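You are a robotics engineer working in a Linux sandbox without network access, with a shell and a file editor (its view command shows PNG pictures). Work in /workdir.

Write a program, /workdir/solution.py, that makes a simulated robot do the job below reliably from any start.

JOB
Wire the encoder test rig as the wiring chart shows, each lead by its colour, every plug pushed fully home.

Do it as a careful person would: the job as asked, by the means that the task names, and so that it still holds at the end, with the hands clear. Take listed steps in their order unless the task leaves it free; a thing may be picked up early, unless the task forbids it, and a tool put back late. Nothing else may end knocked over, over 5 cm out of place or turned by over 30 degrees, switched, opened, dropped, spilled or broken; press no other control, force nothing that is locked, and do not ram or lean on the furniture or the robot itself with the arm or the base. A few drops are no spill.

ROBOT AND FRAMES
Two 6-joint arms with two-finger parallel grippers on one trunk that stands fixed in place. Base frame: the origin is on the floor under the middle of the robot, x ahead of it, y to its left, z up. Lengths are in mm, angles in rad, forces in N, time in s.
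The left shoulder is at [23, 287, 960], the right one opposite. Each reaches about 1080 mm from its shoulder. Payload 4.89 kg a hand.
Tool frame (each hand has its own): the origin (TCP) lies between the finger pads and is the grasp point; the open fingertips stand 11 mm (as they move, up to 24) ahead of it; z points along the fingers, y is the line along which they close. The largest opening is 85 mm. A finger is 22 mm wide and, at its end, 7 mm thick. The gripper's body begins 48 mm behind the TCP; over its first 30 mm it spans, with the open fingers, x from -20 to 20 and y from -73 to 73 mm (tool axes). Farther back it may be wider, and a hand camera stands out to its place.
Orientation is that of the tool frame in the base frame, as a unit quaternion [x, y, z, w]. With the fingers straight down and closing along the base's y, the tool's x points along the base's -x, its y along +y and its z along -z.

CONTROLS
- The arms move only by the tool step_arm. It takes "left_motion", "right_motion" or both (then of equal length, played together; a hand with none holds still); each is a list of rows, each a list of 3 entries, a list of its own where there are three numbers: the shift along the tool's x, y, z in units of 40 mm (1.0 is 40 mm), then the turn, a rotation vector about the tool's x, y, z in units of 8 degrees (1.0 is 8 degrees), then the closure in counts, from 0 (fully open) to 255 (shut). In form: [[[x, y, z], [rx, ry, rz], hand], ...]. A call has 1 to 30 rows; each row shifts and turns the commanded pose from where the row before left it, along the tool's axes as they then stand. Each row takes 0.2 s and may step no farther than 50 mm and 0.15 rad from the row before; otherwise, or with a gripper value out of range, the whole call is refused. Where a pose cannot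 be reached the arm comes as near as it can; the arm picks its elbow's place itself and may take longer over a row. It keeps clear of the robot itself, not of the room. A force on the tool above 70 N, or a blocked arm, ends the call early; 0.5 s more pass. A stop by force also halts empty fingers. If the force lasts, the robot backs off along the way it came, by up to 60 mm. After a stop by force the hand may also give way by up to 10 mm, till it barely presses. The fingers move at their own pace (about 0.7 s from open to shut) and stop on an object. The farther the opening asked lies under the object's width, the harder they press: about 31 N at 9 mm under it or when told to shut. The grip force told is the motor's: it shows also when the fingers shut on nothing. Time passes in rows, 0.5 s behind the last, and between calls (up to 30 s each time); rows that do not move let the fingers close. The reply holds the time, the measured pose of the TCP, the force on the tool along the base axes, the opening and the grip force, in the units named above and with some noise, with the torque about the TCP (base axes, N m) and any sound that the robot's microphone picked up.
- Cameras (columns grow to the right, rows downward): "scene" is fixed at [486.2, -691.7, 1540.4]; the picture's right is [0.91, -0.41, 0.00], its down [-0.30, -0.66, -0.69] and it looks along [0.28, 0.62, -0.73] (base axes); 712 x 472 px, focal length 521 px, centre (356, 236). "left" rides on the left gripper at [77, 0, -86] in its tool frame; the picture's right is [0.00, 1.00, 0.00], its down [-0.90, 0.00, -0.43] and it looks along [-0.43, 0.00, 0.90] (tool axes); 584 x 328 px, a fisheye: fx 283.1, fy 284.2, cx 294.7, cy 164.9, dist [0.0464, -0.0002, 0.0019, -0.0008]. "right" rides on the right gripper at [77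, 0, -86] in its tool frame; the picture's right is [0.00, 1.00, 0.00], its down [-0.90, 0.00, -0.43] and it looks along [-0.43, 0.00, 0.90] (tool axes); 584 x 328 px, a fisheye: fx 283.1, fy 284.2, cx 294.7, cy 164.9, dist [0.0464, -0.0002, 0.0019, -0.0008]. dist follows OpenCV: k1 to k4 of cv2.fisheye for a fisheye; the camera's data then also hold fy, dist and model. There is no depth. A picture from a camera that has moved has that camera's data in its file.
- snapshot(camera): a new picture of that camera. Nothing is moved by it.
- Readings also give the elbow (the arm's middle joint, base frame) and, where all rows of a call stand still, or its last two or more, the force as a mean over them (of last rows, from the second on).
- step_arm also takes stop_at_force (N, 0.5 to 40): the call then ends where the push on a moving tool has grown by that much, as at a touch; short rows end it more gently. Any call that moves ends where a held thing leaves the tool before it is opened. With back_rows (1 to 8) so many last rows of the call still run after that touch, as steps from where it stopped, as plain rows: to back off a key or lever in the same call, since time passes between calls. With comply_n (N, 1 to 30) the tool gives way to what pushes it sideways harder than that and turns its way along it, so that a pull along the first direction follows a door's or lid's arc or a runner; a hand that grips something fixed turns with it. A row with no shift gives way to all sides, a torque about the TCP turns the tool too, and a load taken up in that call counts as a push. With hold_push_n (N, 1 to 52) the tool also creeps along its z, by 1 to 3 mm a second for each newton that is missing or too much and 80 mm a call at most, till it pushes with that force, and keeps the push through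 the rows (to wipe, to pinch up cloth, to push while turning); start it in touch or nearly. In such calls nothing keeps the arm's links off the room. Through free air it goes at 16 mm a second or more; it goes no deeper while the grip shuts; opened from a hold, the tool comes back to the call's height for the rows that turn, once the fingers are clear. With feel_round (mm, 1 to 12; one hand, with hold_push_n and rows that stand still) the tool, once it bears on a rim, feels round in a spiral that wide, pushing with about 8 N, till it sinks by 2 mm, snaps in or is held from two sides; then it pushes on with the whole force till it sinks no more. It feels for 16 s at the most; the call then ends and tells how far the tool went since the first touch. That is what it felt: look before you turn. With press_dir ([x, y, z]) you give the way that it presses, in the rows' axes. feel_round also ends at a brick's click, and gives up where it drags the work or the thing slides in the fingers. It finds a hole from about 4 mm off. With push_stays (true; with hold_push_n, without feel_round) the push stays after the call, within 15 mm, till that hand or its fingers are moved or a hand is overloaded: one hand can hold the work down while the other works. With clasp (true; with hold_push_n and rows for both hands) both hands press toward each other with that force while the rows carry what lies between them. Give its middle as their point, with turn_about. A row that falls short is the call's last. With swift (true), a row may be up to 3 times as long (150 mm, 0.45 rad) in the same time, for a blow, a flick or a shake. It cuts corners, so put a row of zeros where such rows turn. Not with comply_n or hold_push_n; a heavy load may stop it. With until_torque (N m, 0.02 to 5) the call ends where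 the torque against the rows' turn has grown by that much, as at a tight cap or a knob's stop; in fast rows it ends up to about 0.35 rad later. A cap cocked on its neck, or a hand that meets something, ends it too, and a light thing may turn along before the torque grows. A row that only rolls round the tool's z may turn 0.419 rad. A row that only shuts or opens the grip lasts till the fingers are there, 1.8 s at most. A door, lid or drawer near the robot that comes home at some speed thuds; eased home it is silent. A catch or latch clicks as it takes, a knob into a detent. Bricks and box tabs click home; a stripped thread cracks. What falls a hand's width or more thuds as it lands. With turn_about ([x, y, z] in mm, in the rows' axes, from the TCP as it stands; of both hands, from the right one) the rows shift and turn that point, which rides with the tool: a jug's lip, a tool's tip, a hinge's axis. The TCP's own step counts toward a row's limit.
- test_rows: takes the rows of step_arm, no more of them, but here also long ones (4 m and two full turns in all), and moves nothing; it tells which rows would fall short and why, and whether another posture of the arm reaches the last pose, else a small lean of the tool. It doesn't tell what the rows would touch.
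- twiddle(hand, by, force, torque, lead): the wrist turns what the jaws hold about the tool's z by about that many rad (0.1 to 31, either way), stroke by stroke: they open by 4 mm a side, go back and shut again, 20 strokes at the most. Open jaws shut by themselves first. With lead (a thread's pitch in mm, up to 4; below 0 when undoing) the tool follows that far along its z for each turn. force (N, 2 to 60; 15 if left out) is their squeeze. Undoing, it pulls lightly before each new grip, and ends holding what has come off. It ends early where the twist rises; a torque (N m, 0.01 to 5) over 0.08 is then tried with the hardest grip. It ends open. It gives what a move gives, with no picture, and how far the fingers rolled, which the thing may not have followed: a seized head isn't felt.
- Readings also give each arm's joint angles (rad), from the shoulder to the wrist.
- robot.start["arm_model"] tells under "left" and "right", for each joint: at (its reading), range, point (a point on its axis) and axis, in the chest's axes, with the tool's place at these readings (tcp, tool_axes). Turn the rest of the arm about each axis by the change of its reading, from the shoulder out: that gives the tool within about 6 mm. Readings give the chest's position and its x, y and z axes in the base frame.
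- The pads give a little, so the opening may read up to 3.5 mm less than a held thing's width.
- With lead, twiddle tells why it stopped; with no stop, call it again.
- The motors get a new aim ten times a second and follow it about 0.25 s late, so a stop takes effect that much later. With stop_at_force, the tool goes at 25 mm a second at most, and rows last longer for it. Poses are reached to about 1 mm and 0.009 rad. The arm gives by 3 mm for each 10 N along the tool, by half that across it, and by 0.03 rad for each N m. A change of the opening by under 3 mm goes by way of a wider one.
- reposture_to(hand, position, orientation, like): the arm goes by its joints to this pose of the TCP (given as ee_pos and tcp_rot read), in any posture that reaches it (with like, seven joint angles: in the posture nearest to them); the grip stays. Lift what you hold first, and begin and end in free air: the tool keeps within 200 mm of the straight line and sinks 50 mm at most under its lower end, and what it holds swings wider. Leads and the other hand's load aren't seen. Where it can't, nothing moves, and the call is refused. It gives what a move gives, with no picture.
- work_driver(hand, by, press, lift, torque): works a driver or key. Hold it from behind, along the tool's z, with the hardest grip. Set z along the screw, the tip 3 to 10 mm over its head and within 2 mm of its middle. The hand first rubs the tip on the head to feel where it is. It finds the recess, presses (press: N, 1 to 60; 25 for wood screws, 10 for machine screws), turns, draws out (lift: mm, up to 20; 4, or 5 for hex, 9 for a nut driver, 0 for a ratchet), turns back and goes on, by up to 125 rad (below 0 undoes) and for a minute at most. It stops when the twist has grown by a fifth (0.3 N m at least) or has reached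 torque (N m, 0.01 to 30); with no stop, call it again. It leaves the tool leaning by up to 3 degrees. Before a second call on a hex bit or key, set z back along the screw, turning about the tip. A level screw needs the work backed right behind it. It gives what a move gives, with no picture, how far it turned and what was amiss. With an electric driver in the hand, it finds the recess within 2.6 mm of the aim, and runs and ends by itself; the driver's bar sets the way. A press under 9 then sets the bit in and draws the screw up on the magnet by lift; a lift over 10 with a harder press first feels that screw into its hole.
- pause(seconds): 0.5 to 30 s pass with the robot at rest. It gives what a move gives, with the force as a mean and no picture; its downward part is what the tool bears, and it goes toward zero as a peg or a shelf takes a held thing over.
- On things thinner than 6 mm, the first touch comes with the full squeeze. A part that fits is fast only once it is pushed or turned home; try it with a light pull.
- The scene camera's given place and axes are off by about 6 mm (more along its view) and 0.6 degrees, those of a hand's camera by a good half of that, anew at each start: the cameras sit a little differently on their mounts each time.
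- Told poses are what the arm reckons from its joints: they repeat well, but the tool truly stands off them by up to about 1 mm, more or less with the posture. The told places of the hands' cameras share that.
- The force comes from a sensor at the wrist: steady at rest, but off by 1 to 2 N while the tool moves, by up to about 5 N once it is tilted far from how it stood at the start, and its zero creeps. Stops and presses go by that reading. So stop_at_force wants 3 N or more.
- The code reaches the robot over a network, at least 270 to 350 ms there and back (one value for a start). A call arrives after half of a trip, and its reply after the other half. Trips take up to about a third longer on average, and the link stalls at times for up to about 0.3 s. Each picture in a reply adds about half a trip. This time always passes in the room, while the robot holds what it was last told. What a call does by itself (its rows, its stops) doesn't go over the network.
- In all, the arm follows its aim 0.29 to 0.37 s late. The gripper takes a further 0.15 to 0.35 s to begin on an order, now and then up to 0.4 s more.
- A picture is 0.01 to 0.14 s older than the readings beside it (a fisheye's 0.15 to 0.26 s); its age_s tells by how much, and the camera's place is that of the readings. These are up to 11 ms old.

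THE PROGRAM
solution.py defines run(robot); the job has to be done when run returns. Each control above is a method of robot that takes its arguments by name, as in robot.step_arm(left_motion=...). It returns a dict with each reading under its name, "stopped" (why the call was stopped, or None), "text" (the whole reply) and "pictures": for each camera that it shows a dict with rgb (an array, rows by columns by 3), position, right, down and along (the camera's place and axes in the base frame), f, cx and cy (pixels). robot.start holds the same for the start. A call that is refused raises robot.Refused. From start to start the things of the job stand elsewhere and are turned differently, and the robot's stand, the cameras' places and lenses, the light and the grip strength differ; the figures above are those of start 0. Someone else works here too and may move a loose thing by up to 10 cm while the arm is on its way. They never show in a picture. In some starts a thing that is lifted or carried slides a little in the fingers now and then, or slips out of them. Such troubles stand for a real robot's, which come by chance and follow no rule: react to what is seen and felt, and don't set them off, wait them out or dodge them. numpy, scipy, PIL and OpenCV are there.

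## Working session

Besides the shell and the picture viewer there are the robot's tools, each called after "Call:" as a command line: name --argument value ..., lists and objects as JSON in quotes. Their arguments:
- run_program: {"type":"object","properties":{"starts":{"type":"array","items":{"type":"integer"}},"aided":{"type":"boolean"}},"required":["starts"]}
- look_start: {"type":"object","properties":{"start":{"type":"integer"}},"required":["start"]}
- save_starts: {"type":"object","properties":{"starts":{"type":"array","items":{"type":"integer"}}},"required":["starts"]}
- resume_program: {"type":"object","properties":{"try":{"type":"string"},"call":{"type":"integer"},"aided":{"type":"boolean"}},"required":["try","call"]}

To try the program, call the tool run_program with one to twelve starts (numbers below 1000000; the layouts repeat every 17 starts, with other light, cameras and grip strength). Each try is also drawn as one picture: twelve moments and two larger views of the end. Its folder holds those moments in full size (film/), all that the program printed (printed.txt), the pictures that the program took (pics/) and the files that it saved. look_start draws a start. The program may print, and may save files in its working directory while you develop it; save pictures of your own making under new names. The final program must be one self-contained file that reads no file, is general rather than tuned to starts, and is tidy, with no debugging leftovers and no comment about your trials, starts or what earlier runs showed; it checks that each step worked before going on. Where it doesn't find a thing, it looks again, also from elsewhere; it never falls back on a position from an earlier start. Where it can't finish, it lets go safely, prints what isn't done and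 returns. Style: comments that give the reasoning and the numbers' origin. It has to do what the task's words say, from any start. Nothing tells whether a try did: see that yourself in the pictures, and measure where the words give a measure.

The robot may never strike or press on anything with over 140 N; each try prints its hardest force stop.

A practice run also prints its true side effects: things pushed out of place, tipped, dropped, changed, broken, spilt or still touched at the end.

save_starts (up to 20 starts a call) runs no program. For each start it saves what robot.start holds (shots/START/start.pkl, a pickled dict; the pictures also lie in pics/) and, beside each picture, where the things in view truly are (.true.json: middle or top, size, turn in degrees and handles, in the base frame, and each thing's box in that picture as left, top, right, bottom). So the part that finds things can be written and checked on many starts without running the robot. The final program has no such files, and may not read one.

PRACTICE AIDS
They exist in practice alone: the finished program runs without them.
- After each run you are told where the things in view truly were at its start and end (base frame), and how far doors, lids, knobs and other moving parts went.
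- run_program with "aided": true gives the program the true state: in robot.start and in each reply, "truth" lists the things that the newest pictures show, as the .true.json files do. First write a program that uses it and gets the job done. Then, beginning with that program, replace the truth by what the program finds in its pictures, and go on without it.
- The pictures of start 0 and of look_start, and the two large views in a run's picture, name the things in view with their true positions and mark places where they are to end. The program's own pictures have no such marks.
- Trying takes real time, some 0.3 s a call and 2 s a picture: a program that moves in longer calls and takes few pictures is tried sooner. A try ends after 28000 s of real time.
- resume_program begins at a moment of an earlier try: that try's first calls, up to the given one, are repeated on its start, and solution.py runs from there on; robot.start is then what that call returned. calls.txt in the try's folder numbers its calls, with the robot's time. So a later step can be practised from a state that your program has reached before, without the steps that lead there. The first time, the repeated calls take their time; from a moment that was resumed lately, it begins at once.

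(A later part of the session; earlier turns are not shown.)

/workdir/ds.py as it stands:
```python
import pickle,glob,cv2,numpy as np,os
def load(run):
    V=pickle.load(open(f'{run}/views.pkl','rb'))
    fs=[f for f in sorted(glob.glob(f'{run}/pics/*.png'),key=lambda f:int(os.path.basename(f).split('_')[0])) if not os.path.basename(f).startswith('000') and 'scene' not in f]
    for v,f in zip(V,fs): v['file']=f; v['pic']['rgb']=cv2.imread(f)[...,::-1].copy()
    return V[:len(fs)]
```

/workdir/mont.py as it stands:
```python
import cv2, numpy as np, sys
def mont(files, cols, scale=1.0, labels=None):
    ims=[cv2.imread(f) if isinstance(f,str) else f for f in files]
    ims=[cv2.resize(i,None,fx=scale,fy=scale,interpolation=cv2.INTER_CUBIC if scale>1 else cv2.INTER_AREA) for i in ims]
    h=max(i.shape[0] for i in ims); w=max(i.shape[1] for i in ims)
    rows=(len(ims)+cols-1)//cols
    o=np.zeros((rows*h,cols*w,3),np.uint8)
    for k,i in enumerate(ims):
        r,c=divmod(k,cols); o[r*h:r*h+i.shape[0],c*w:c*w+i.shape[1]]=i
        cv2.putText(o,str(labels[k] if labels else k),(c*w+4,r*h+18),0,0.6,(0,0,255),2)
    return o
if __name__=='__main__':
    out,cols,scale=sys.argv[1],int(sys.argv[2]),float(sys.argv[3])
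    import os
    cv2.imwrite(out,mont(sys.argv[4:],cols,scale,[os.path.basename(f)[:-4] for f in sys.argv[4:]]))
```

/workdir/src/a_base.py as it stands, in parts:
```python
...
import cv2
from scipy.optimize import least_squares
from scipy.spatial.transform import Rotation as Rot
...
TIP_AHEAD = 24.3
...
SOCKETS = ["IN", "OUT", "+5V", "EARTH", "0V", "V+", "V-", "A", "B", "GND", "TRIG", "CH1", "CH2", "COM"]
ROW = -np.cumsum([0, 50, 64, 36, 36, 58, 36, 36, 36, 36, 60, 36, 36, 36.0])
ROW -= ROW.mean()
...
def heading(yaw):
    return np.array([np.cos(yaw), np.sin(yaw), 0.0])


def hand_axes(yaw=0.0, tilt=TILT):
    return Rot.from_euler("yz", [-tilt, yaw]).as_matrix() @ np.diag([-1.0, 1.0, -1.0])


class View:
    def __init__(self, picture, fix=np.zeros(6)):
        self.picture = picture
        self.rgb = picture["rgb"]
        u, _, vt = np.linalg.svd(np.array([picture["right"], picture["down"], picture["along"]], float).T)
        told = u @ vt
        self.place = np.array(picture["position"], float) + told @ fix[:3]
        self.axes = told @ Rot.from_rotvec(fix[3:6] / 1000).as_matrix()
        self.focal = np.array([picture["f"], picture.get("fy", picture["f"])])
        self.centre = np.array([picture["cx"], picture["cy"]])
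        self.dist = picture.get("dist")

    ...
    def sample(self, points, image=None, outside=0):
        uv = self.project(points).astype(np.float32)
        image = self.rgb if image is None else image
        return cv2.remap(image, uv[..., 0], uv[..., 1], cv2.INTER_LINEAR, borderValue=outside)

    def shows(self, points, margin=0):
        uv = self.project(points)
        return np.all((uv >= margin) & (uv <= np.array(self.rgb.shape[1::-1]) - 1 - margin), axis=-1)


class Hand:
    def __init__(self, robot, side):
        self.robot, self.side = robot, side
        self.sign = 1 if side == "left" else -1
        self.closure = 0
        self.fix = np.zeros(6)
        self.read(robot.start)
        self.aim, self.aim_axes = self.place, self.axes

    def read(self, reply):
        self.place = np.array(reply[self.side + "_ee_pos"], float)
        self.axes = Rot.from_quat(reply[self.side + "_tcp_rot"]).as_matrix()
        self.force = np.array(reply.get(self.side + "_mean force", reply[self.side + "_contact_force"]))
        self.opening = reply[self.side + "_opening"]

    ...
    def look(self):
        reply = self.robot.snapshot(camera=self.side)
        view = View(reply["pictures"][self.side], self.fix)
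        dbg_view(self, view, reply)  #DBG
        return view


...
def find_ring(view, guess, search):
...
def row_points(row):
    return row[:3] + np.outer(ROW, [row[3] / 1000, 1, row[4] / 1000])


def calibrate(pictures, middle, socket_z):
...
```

View /workdir/v/a.png

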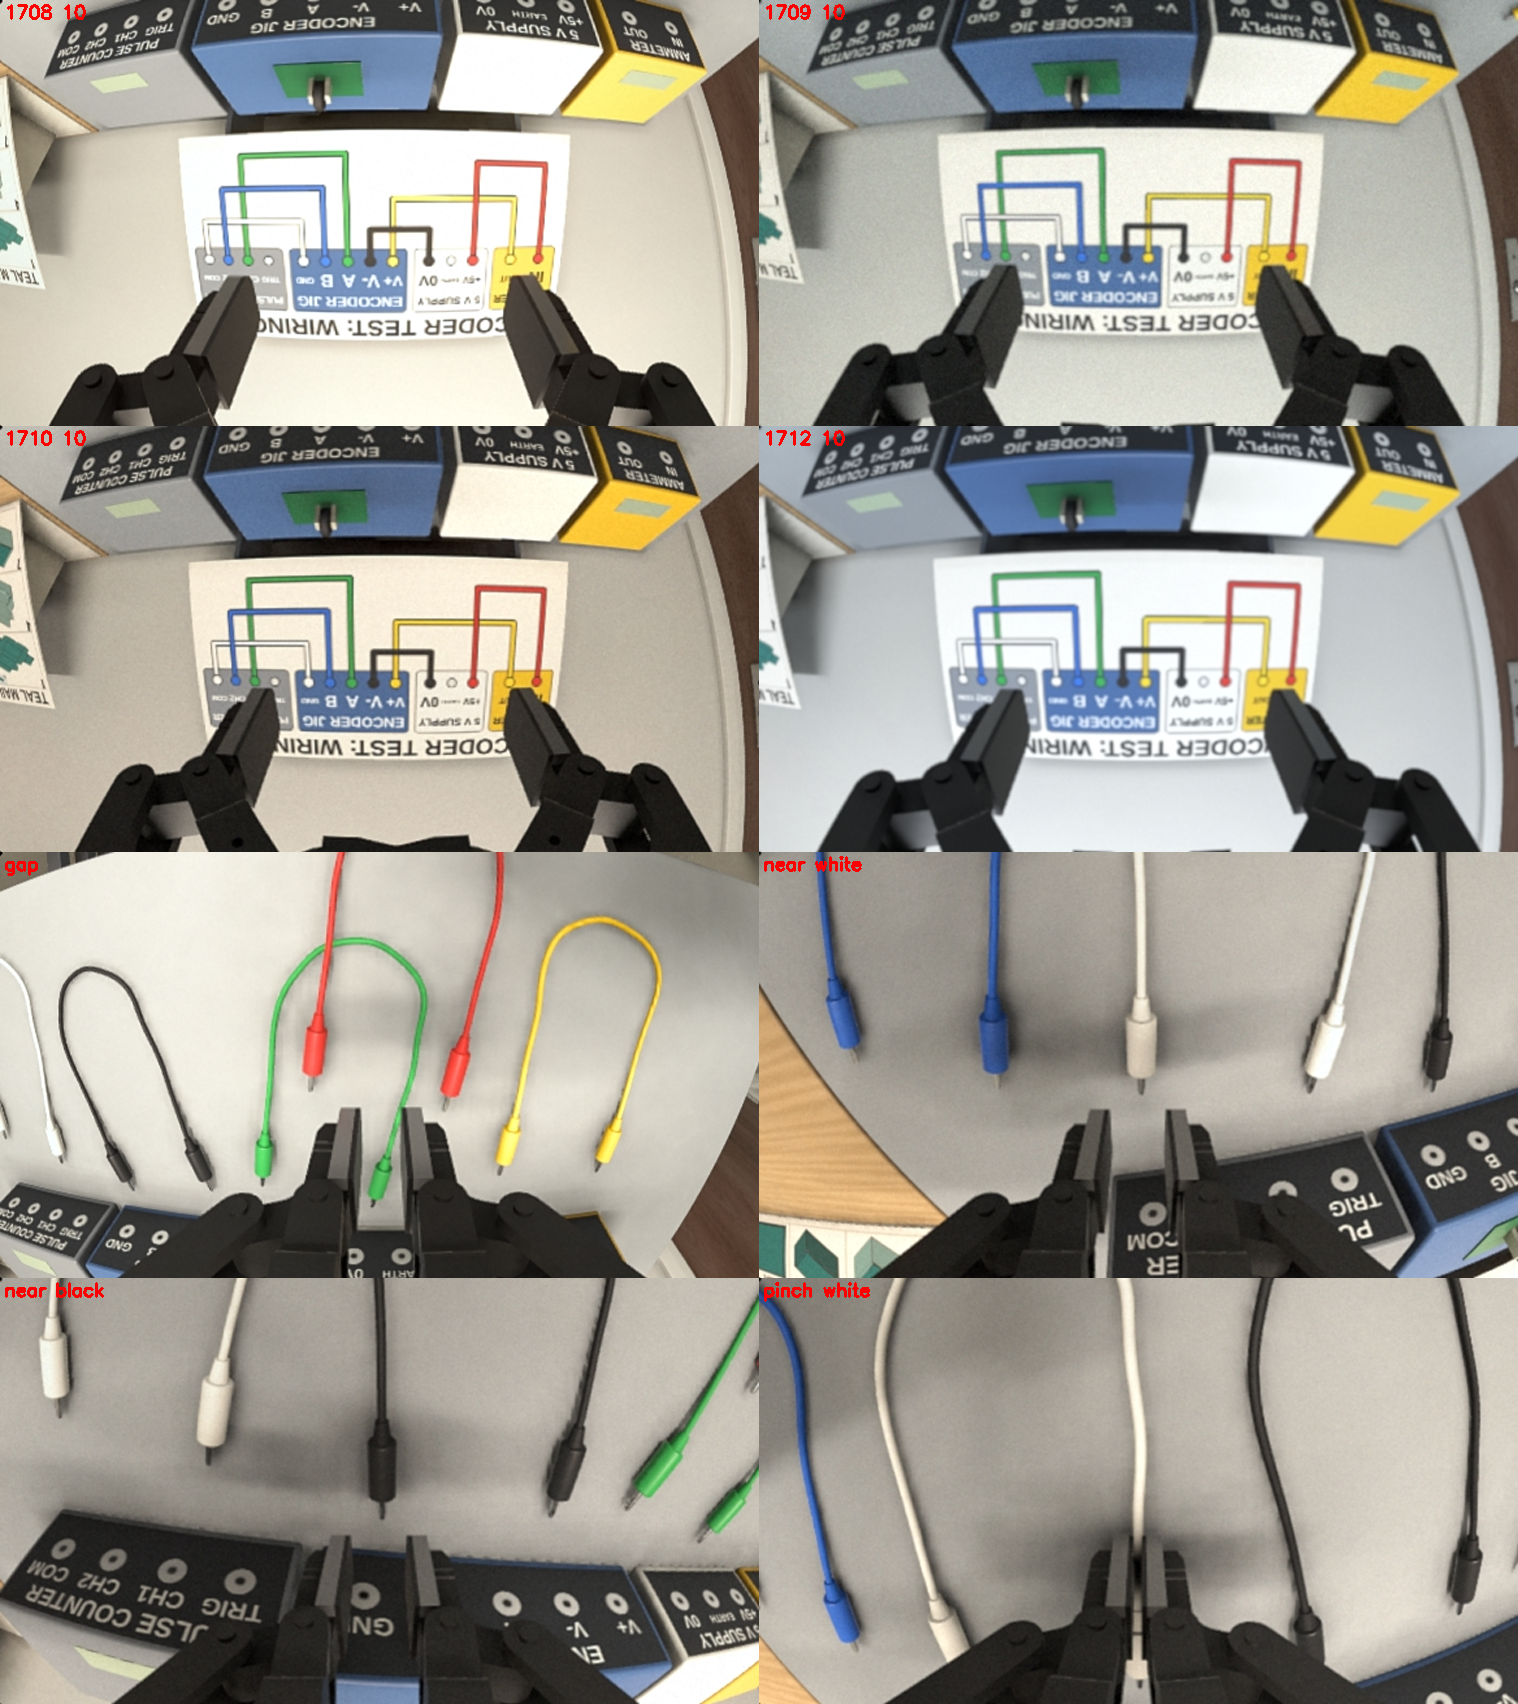

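```bash
cd /workdir; cat > t8.py <<'E'
import ds,glob,numpy as np,pickle
def dbg(*a): pass
exec(open('src/a_base.py').read())
np.set_printoptions(suppress=True,precision=2,linewidth=200)
ROW = -np.cumsum([0, 50, 63.5, 36, 36, 57, 36, 36, 36, 36, 59, 36, 36, 36.0]); ROW-=ROW.mean()
def gap_middle(view, place, axes):
    y, z = np.meshgrid(np.arange(-20, 20.01, 0.1), np.arange(2, 14.0))
    pts = place + np.stack([0*y+5, y, z], -1) @ axes.T
    p = np.log(view.sample(pts, view.rgb.astype(np.float32)).mean((0, 2)) + 10)
    g = np.gradient(p)
    c = -np.convolve(g, g)[300:501]
    return (c.argmax() - 100) * 0.05, c.max()/ (g@g)
res=[[] for _ in ROW]
for r in sorted(glob.glob('runs/010*')):
    V=ds.load(r)
    for side in ('left','right'):
        W=[v for v in V if v['side']==side]
        pics=[v['pic'] for v in W if v['tag']=='cal']; g=[v for v in W if v['tag']=='gap'][0]
        st=calibrate(pics,g['sockets'].mean(0),(g['sockets'][:,1].mean()+(170 if side=='left' else -170),g['table']+32))
        e=[gap_middle(View(v['pic'],st),v['place'],v['axes']) for v in W if v['tag'].split(' ')[0] in('gap','near')]
        print(r[-4:],side[0],st,np.array(e)[:,0])
        S=row_points(st[6:])
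        for p in pics:
            view=View(p,st)
            for j,s in enumerate(S):
                if abs(s[1]-view.place[1])<120:
                    q=find_ring(view,s,4)
                    if q is not None: res[j].append((q-s)[1:])
print([(SOCKETS[j],len(x),np.median(x,0).round(2).tolist()) for j,x in enumerate(res) if x])
E
python3 t8.py
```

```text
1702 l [ -3.03   0.72  -2.06   3.32   3.68   2.68 789.38 -36.74 771.37  -2.09   1.64] [0.9  0.6  0.95 1.1  0.95 1.05 0.65]
1702 r [  0.23   0.21  -4.11  -4.54   2.04  -1.3  790.18 -36.45 772.27  -1.16   1.29] [0.25 0.4  0.15 0.55 0.6 ]
1704 l [ -1.68  -2.06  -5.67  -2.68   4.17  -3.51 840.13 -87.49 772.23  -2.11   1.17] [-0.15 -0.4  -0.2  -0.05  0.45 -0.35 -0.5 ]
1704 r [  0.36   1.92  -2.54  -5.26   3.63   4.97 839.34 -85.94 771.89  -0.17   0.3 ] [0.55 0.55 0.6  0.3  0.4 ]
1708 l [  1.21  -0.39   4.89  -1.97   0.2    2.54 838.77 -87.74 771.89  -1.67  -0.24] [-0.25 -0.15 -0.1  -0.2  -0.4  -0.25 -0.2 ]
1708 r [  1.43  -1.26   2.99  -6.83   0.18  -0.04 840.48 -87.11 772.27   0.11   0.8 ] [-0.5  -0.5  -0.15 -0.4  -0.5 ]
1709 l [  1.49   2.2   -3.23  -0.5    2.25  -1.94 789.04 -36.65 772.12   0.5    0.12] [0.95 0.8  0.9  0.55 0.65 0.9  0.85]
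1709 r [  0.93   5.81  -4.83  -3.59  -1.66   8.14 790.55 -37.57 776.19   1.64  -1.29] [-0.3  -0.5  -0.6  -0.4  -0.55]
1710 l [ -1.48   2.83  -8.66   2.23  -9.14  -1.69 839.2   13.6  771.29  -2.94  -0.27] [0.55 0.7  1.   0.55 0.45 0.65]
1710 r [ -2.62  -3.25   6.3   -4.57   2.8   -0.39 839.98  13.59 772.97  -3.24   0.75] [ 0.05  0.45 -0.1   0.05 -0.2   0.55]
1712 l [ -1.66   3.42  -1.31  -0.05   2.38  -0.58 839.45  61.9  771.39  -0.42   0.92] [-0.3  -0.1   0.05 -0.25 -0.1  -0.15  0.   -0.25]
1712 r [  0.47  -1.83   2.07   1.44  -2.76   3.48 839.37  63.5  771.67   0.3   -0.4 ] [-0.15  0.1   0.    0.2 ]
1713 l [   1.68   -3.78   -1.28   -2.29    1.99   -1.69  838.94 -137.44  771.71   -1.56    1.39] [ 0.    0.05 -0.1   0.2   0.25 -0.25 -0.3 ]
1713 r [   0.32   -0.77    0.75    3.49   -1.06   -5.24  840.33 -136.38  772.04   -1.06    0.06] [ 0.2   0.1  -0.1   0.5   0.25]
1716 l [ -1.88  -1.2    0.2    3.01  -6.26   2.93 789.31  62.18 772.34  -0.02  -0.01] [ 0.05 -0.55 -0.35 -0.4  -0.1  -0.35 -0.35]
1716 r [ -0.96   2.07   1.54  -7.35   6.23   0.57 789.86  62.75 771.71   0.34  -0.2 ] [-0.15  0.   -0.3  -0.2  -0.05]
[('IN', 8, [0.05, 0.18]), ('OUT', 26, [0.3, 0.05]), ('+5V', 48, [-0.14, 0.01]), ('EARTH', 43, [-0.1, 0.02]), ('0V', 51, [-0.04, -0.04]), ('V+', 35, [-0.02, -0.03]), ('V-', 40, [0.06, -0.01]), ('A', 42, [0.02, -0.02]), ('B', 40, [-0.05, 0.02]), ('GND', 54, [-0.01, 0.01]), ('TRIG', 54, [-0.02, 0.0]), ('CH1', 46, [-0.05, 0.01]), ('CH2', 32, [-0.11, -0.01]), ('COM', 16, [0.04, 0.02])]
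```

```bash
cd /workdir; cat > src/b_see.py <<'E'
HUES = {"red": 0.0, "yellow": 0.87, "green": 2.35, "blue": -2.45}
COLOURS = ["red", "yellow", "green", "blue", "black", "white"]


def ramp(x, low, high):
    return np.clip((x - low) / (high - low), 0, 1)


def colour_maps(rgb, valid, window):
    chequer = np.uint8(255 * (np.indices(valid.shape).sum(0) % 2))[..., None]
    ground = cv2.medianBlur(np.where(valid[..., None], rgb, chequer), window).astype(np.float32) + 8
    ratio = (rgb + np.float32(8)) / ground
    r, g, b = np.moveaxis(ratio, -1, 0)
    light = ratio.mean(-1)
    p, q = r - (g + b) / 2, (g - b) * 0.866
    chroma, hue = np.hypot(p, q), np.arctan2(q, p)
    maps = [ramp(chroma, 0.1, 0.45) * ramp(np.cos(hue - HUES[c]), 0.87, 0.93) for c in COLOURS[:4]]
    grey = ramp(chroma, 0.25, 0.12)
    headroom = np.clip(263 / ground.mean(-1) - 1, 0.08, 0.25)
    maps += [grey * ramp(light, 0.72, 0.42), grey * ramp((light - 1) / headroom, 0.2, 0.8)]
    return np.float32(maps) * valid


def plug_shape(a, b, lean=(0, 0), soft=1.0):
    def box(a, b, first, last, half):
        return ramp(np.minimum(np.minimum(a - first, last - a), half - np.abs(b)), -soft, soft)

    shape = np.maximum(box(a, b, -23, -14, 3.5), box(a, b, -40, -23, 2))
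    for h in (-5.5, -4, -2, 0, 2, 4, 5.5):
        shape = np.maximum(shape, box(a + lean[0] * h, b + lean[1] * h, -14, 14, np.sqrt(36 - h * h)))
    return shape


PLUG_A, PLUG_B = (g.ravel() for g in np.meshgrid(np.arange(-32, 23.0), np.arange(-10, 10.1)))


def plug_points(pose, a=PLUG_A, b=PLUG_B):
    c, s = np.cos(pose[2]), np.sin(pose[2])
    return np.stack([pose[0] + a * c - b * s, pose[1] + a * s + b * c], -1)


class Sheet:
    """Colour maps of a level rectangle."""

    def __init__(self, low, high, z, grain):
        self.low, self.grain = np.array(low, float), grain
        x, y = np.meshgrid(*(np.arange(a, b, grain) for a, b in zip(low, high)), indexing="ij")
        self.points = np.stack([x, y, np.full_like(x, z)], -1)
        self.maps = np.zeros((len(COLOURS),) + x.shape, np.float32)
        self.seen = np.zeros(x.shape, bool)
        self.eyes = np.zeros_like(self.points)

    def paint(self, view, allowed=True):
        valid = view.shows(self.points, 1) & ~view.hides(self.points) & allowed
        maps = colour_maps(view.sample(self.points), valid, int(20 / self.grain) * 2 + 1)
        self.maps[:, valid], self.seen[valid], self.eyes[valid] = maps[:, valid], True, view.place
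        self.rgb = np.where(valid[..., None], view.sample(self.points), getattr(self, 'rgb', 0))  #DBG

    def at(self, image, xy):
        cells = (np.asarray(xy, float)[..., :2] - self.low) / self.grain
        return ndimage.map_coordinates(image, np.moveaxis(np.atleast_2d(cells), -1, 0), order=1, output=float)

    def fit_plug(self, colour, guess):
        layer = self.maps[COLOURS.index(colour)]
        cell = np.clip(((np.array(guess[:2]) - self.low) / self.grain).astype(int), 0, np.array(layer.shape) - 1)
        sight = Rot.from_euler("z", -guess[2]).apply(self.eyes[tuple(cell)] - self.points[tuple(cell)])
        shape = plug_shape(PLUG_A, PLUG_B, sight[:2] / sight[2], max(0.8, np.linalg.norm(sight) / 250))
        shape = (shape - shape.mean()) / np.linalg.norm(shape - shape.mean())

        def misfit(pose):
            values = self.at(layer, plug_points(pose))
            return -shape @ values / (np.linalg.norm(values - values.mean()) + 1)

        fit = minimize(misfit, guess, method="Nelder-Mead", options=dict(
            initial_simplex=np.vstack([guess, guess + np.diag([2, 2, 0.15])]), xatol=0.05, fatol=1e-4))
        return -fit.fun, np.r_[fit.x[:2], wrap(fit.x[2])]

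    def plugs(self, colour):
        layer = self.maps[COLOURS.index(colour)]
        thick = cv2.GaussianBlur(cv2.erode(layer, np.ones((int(5 / self.grain),) * 2)), (0, 0), 5 / self.grain)
        peaks = np.argwhere((thick == ndimage.maximum_filter(thick, int(13 / self.grain))) & (thick > 0.1))
        shape = plug_shape(PLUG_A, PLUG_B)
        found = []
        for cell in sorted(map(tuple, peaks), key=lambda c: -thick[c])[:8]:
            x, y, _ = self.points[cell]
            yaw = max(np.arange(0, 6.28, 0.2),
                      key=lambda t: (shape - shape.mean()) @ self.at(layer, plug_points((x, y, t))))
            found += [self.fit_plug(colour, np.array([x, y, t])) for t in (yaw, yaw + np.pi)]
        best = []
        for score, pose in sorted(found, key=lambda f: -f[0]):
            if score > 0.55 and all(np.linalg.norm(pose[:2] - p[:2]) > 11 and abs((pose - p)[:2] @ heading(p[2])[:2]) + 3 * abs((pose - p)[:2] @ heading(p[2] + np.pi / 2)[:2]) > 30 for _, p in best):
                best.append((score, pose))
        return best
E
python3 - <<'E'
s=open('/workdir/src/a_base.py').read()
s=s.replace("from scipy.optimize import least_squares","from scipy import ndimage\nfrom scipy.optimize import least_squares, minimize")
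s=s.replace("[0, 50, 64, 36, 36, 58, 36, 36, 36, 36, 60, 36, 36, 36.0]","[0, 50, 63.5, 36, 36, 57, 36, 36, 36, 36, 59, 36, 36, 36]")
s=s.replace("def hand_axes(","def wrap(angle):\n    return (angle + np.pi) % (2 * np.pi) - np.pi\n\n\ndef hand_axes(")
s=s.replace("""    def __init__(self, picture, fix=np.zeros(6)):
        self.picture = picture
""","""    def __init__(self, picture, fix=np.zeros(6), tool=None):
        self.picture, self.tool = picture, tool
""")
s=s.replace("""

class Hand:""","""
    def hides(self, points):
        place, axes, opening = self.tool
        eye, ray = (self.place - place) @ axes, (points - self.place) @ axes
        tip = TIP_AHEAD - 13 * (opening / 85) ** 3 + 3
        hidden = np.zeros(points.shape[:-1], bool)
        for x in (14, 0, -14):
            t = (x - eye[0]) / np.minimum(ray[..., 0], -1e-6)
            aside, behind = np.abs(eye[1] + t * ray[..., 1]) - opening / 2, tip - eye[2] - t * ray[..., 2]
            hidden |= (t < 1) & (behind > 0) & (aside < 16 + behind) & ((aside > -3 - behind / 5) | (behind > 50))
        return hidden


class Hand:""")
s=s.replace("View(reply[\"pictures\"][self.side], self.fix)","View(reply[\"pictures\"][self.side], self.fix, (self.place, self.axes, self.opening))")
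open('/workdir/src/a_base.py','w').write(s)
E
cat > t9.py <<'E'
import ds,glob,numpy as np,pickle,time,sys
from mont import mont
def dbg(*a): pass
exec(open('src/a_base.py').read()); exec(open('src/b_see.py').read())
np.set_printoptions(suppress=True,precision=2,linewidth=200)
PAL=np.float32([[0,0,255],[0,220,255],[0,255,0],[255,120,0],[255,0,255],[255,255,255]])
def draw(sh,found):
    a=np.uint8(np.clip(np.tensordot(sh.maps,PAL,(0,0))+30*sh.seen[...,None],0,255)); b=np.uint8(sh.rgb[...,::-1]).copy()
    for c,s,p in found:
        q=((plug_points(p,np.array([-14,14,28,14,-14.]),np.array([6,6,0,-6,-6.]))-sh.low)/sh.grain)[:,::-1]
        cv2.polylines(b,[np.int32(q*16)],True,(0,255,255),1,cv2.LINE_AA,4); cv2.putText(b,'%s%.2f'%(c[0],s),tuple(np.int32(q[2])),0,.4,(0,0,200))
    return np.hstack([b,a])
def tp(v):
    out=[]
    for t in v['truth'] or []:
        if 'plug' in t['name']:
            yaw=wrap(np.radians(t['yaw']+90)); out.append((t['name'].split()[0],np.r_[t['centre'][:2]-3*heading(yaw)[:2],yaw],t['centre'][2]))
    return out
def mkview(v): return View(v['pic'],v['fix'],(v['place'],v['axes'],v['opening']))
if __name__=='__main__':
  ims=[]
  for r in sorted(glob.glob('runs/010*')):
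    V=ds.load(r); X,Y,Z=V[-1]['sockets'].mean(0)
    t=[v for v in V if v['tag']=='top']
    for v in (t[0],t[2],t[-1]):
        t0=time.time()
        sh=Sheet((X-320,Y-460),(X-4,Y+460),746,1.0); view=mkview(v)
        sh.paint(view,np.abs(sh.points[...,1]-view.place[1])<400)
        F=[(c,s,p) for c in COLOURS for s,p in sh.plugs(c)]
        o=[]
        for c,p,z in tp(v):
            if abs(p[1]-view.place[1])>330: continue
            m=[(np.linalg.norm(q[:2]-p[:2]),s,q) for cc,s,q in F if cc==c]
            m=min(m,key=lambda x:x[0]) if m else (99,0,p)
            o.append('%s %.2f %.1f %.0f'%(c[0],m[1],m[0],np.degrees(wrap(m[2][2]-p[2]))))
        print(r[-4:],round(time.time()-t0,1),len(F),'|'.join(o))
        if v is t[2]: ims.append(draw(sh,F))
  cv2.imwrite('v/a.png',mont(ims[1:3]+ims[5:],1,1))
E
python3 t9.py
```

```text
1702 0.5 14 y 0.89 1.5 2|y 0.90 1.5 1|r 0.92 0.6 1|r 0.92 0.5 0|g 0.91 0.6 0|g 0.92 0.1 1|b 0.90 0.2 -0|b 0.91 0.5 -1|w 0.89 1.4 -3|w 0.86 1.2 -3
1702 0.6 17 r 0.92 2.3 2|r 0.66 27.9 2|g 0.87 1.8 1|g 0.90 1.5 1|b 0.88 1.2 -0|b 0.89 1.0 -0|w 0.92 1.7 -1|w 0.82 8.0 -3
1702 0.6 19 r 0.91 2.7 3|r 0.89 2.6 4|g 0.84 2.0 1|g 0.88 1.7 2|b 0.89 1.0 0|b 0.90 1.5 0|w 0.90 2.2 1|w 0.92 2.7 -1
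1704 0.4 9 y 0.81 9.9 4|r 0.91 0.6 1|r 0.91 1.2 1|g 0.91 1.4 -0|g 0.91 1.2 -0|b 0.90 1.6 -0|b 0.90 1.6 -0|w 0.87 87.5 -2|w 0.87 4.3 -2
1704 0.6 13 r 0.91 2.3 2|r 0.91 1.6 2|g 0.89 2.1 1|g 0.91 0.9 0|b 0.90 0.9 1|b 0.89 0.3 -0|w 0.92 1.3 -1|w 0.92 83.9 -1
1704 0.4 15 r 0.90 2.6 3|g 0.86 2.6 2|g 0.89 1.4 1|b 0.85 0.6 0|b 0.88 0.5 1|w 0.91 1.9 1|w 0.92 0.7 0
1708 0.4 10 y 0.91 1.4 1|y 0.92 1.8 1|r 0.92 0.9 1|r 0.93 1.1 0|g 0.91 0.6 1|g 0.91 1.7 0|b 0.89 0.9 -1|b 0.89 83.1 -1|w 0.87 3.7 -2|w 0.84 3.8 -2
1708 0.5 15 y 0.87 1.7 1|r 0.91 1.5 1|r 0.92 1.3 0|g 0.64 17.5 3|g 0.89 2.0 1|b 0.90 1.9 -0|b 0.89 0.9 -0|w 0.91 3.1 -1|w 0.88 2.8 -2
1708 0.5 16 r 0.89 2.4 3|r 0.91 2.3 1|g 0.83 3.0 3|g 0.86 2.0 2|b 0.83 1.9 1|b 0.90 1.4 -0|w 0.91 2.1 0|w 0.92 2.6 -1
1709 0.4 15 y 0.89 1.5 3|r 0.69 22.4 4|r 0.88 3.8 1|g 0.90 0.7 0|g 0.90 0.4 0|b 0.76 7.2 -4|b 0.79 3.7 -2|w 0.90 2.0 -2|w 0.88 2.0 -2
1709 0.5 14 r 0.87 6.6 3|r 0.91 6.0 2|g 0.88 5.1 1|g 0.90 4.5 1|b 0.89 4.8 -1|b 0.89 81.4 -3|w 0.92 3.8 -1|w 0.92 4.1 -1
1709 0.3 10 g 0.86 5.8 2|g 0.88 5.3 1|b 0.90 175.2 -31|b 0.90 4.7 -0|w 0.91 2.9 0|w 0.86 0.6 -15
1710 0.4 13 y 0.90 1.2 2|r 0.92 1.2 0|r 0.92 0.6 0|g 0.91 0.5 0|g 0.89 0.4 -1|b 0.90 0.6 0|b 0.69 17.1 -2|w 0.85 1.3 -2|w 0.86 2.7 -3
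1710 0.4 12 r 0.91 2.9 1|r 0.92 2.2 1|g 0.91 2.1 1|g 0.91 2.0 -0|b 0.91 1.6 0|b 0.91 2.1 0|w 0.91 3.0 -1|w 0.84 1.8 -2
1710 0.4 16 r 0.90 3.3 3|r 0.91 2.6 2|g 0.90 1.8 1|g 0.91 2.2 1|b 0.78 0.2 1|b 0.85 1.7 0|w 0.90 1.6 0|w 0.91 3.1 -1
1712 0.4 13 y 0.89 0.5 2|y 0.91 0.9 1|r 0.92 0.6 1|r 0.92 0.9 1|g 0.90 0.6 0|g 0.90 1.3 -0|b 0.89 1.5 -1|b 0.89 1.4 -1|w 0.90 2.0 -1|w 0.89 2.6 -1
1712 0.6 16 r 0.90 1.1 2|r 0.92 0.7 1|g 0.89 1.1 2|g 0.90 0.4 1|b 0.85 0.8 -1|b 0.90 0.5 -0|w 0.91 0.2 0|w 0.92 0.6 -0
1712 0.6 17 r 0.91 1.3 3|g 0.86 1.1 2|g 0.89 1.2 1|b 0.79 1.5 -0|b 0.88 0.1 -0|w 0.90 1.4 1|w 0.91 0.8 1
1713 0.5 15 y 0.88 1.3 2|y 0.89 0.4 1|r 0.92 0.9 1|r 0.92 0.1 0|g 0.91 1.2 0|g 0.92 0.9 0|b 0.90 0.4 -0|b 0.63 19.9 -2|w 0.91 0.8 -2|w 0.89 1.8 -2
1713 0.5 15 r 0.91 3.1 2|r 0.92 2.5 1|g 0.81 7.1 2|g 0.91 1.5 1|b 0.91 2.0 0|b 0.90 1.5 -1|w 0.92 1.9 -0|w 0.91 2.0 -1
1713 0.4 11 g 0.87 1.2 2|g 0.90 1.6 2|b 0.90 1.2 -0|b 0.91 1.2 1|w 0.90 1.5 0|w 0.91 1.6 0
1716 0.5 13 y 0.83 3.0 2|y 0.89 0.7 2|r 0.92 1.0 0|r 0.93 1.3 -1|g 0.91 1.0 -1|g 0.90 1.4 0|b 0.89 0.9 0|b 0.90 1.4 -0|w 0.61 19.0 -4|w 0.86 4.6 -3
1716 0.5 12 r 0.92 1.2 1|r 0.93 1.0 0|g 0.91 0.4 -0|g 0.92 1.0 1|b 0.83 0.2 1|b 0.88 0.8 0|w 0.90 1.9 -1|w 0.90 82.7 -1
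1716 0.4 14 r 0.90 1.3 2|r 0.92 0.9 1|g 0.89 0.3 0|g 0.90 0.4 1|b 0.81 83.6 1|b 0.81 1.1 1|w 0.88 0.5 -0|w 0.91 1.2 0
```

View /workdir/v/a.png

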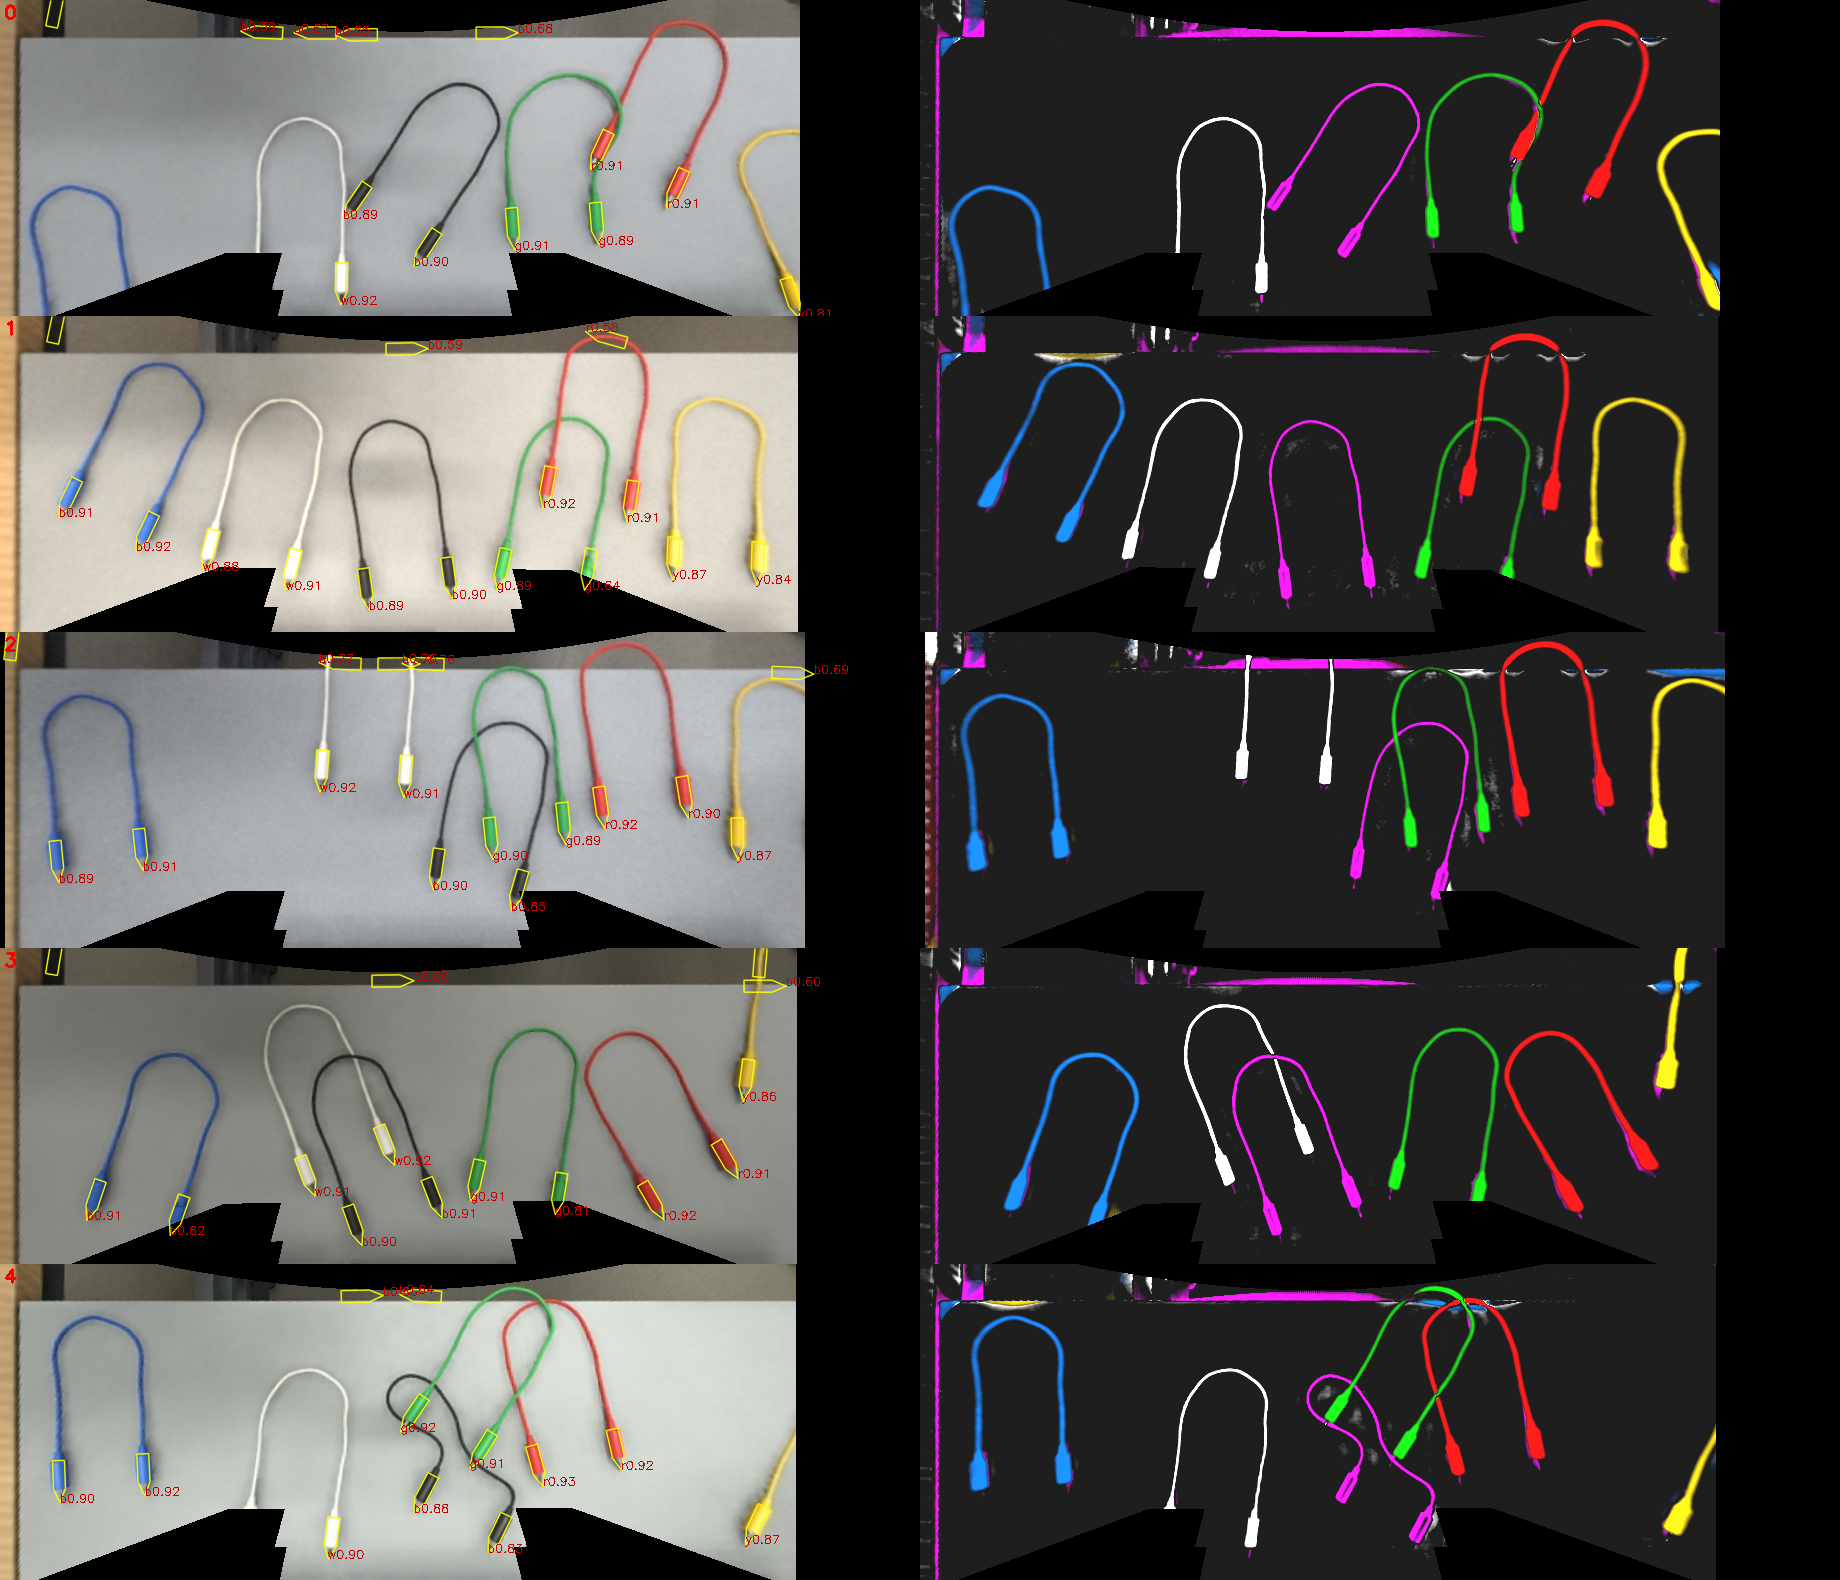

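```bash
cd /workdir; cat > t10.py <<'E'
from t9 import *
ims=[]
for r in sorted(glob.glob('runs/010*')):
    V=ds.load(r); v=[v for v in V if v['tag']=='chart'][0]; X,Y,Z=v['sockets'].mean(0)
    up,y=np.meshgrid(np.arange(260,-60,-1.),np.arange(300,-300,-1.),indexing='ij')
    lean=0.35
    P=np.stack([X+170+up*np.sin(lean),Y+y,Z+40+up*np.cos(lean)],-1)
    ims.append(mkview(v).sample(P)[...,::-1].copy())
cv2.imwrite('v/a.png',mont(ims[:6],2,1.3))
E
python3 t10.py
```

```text
(no output)
```

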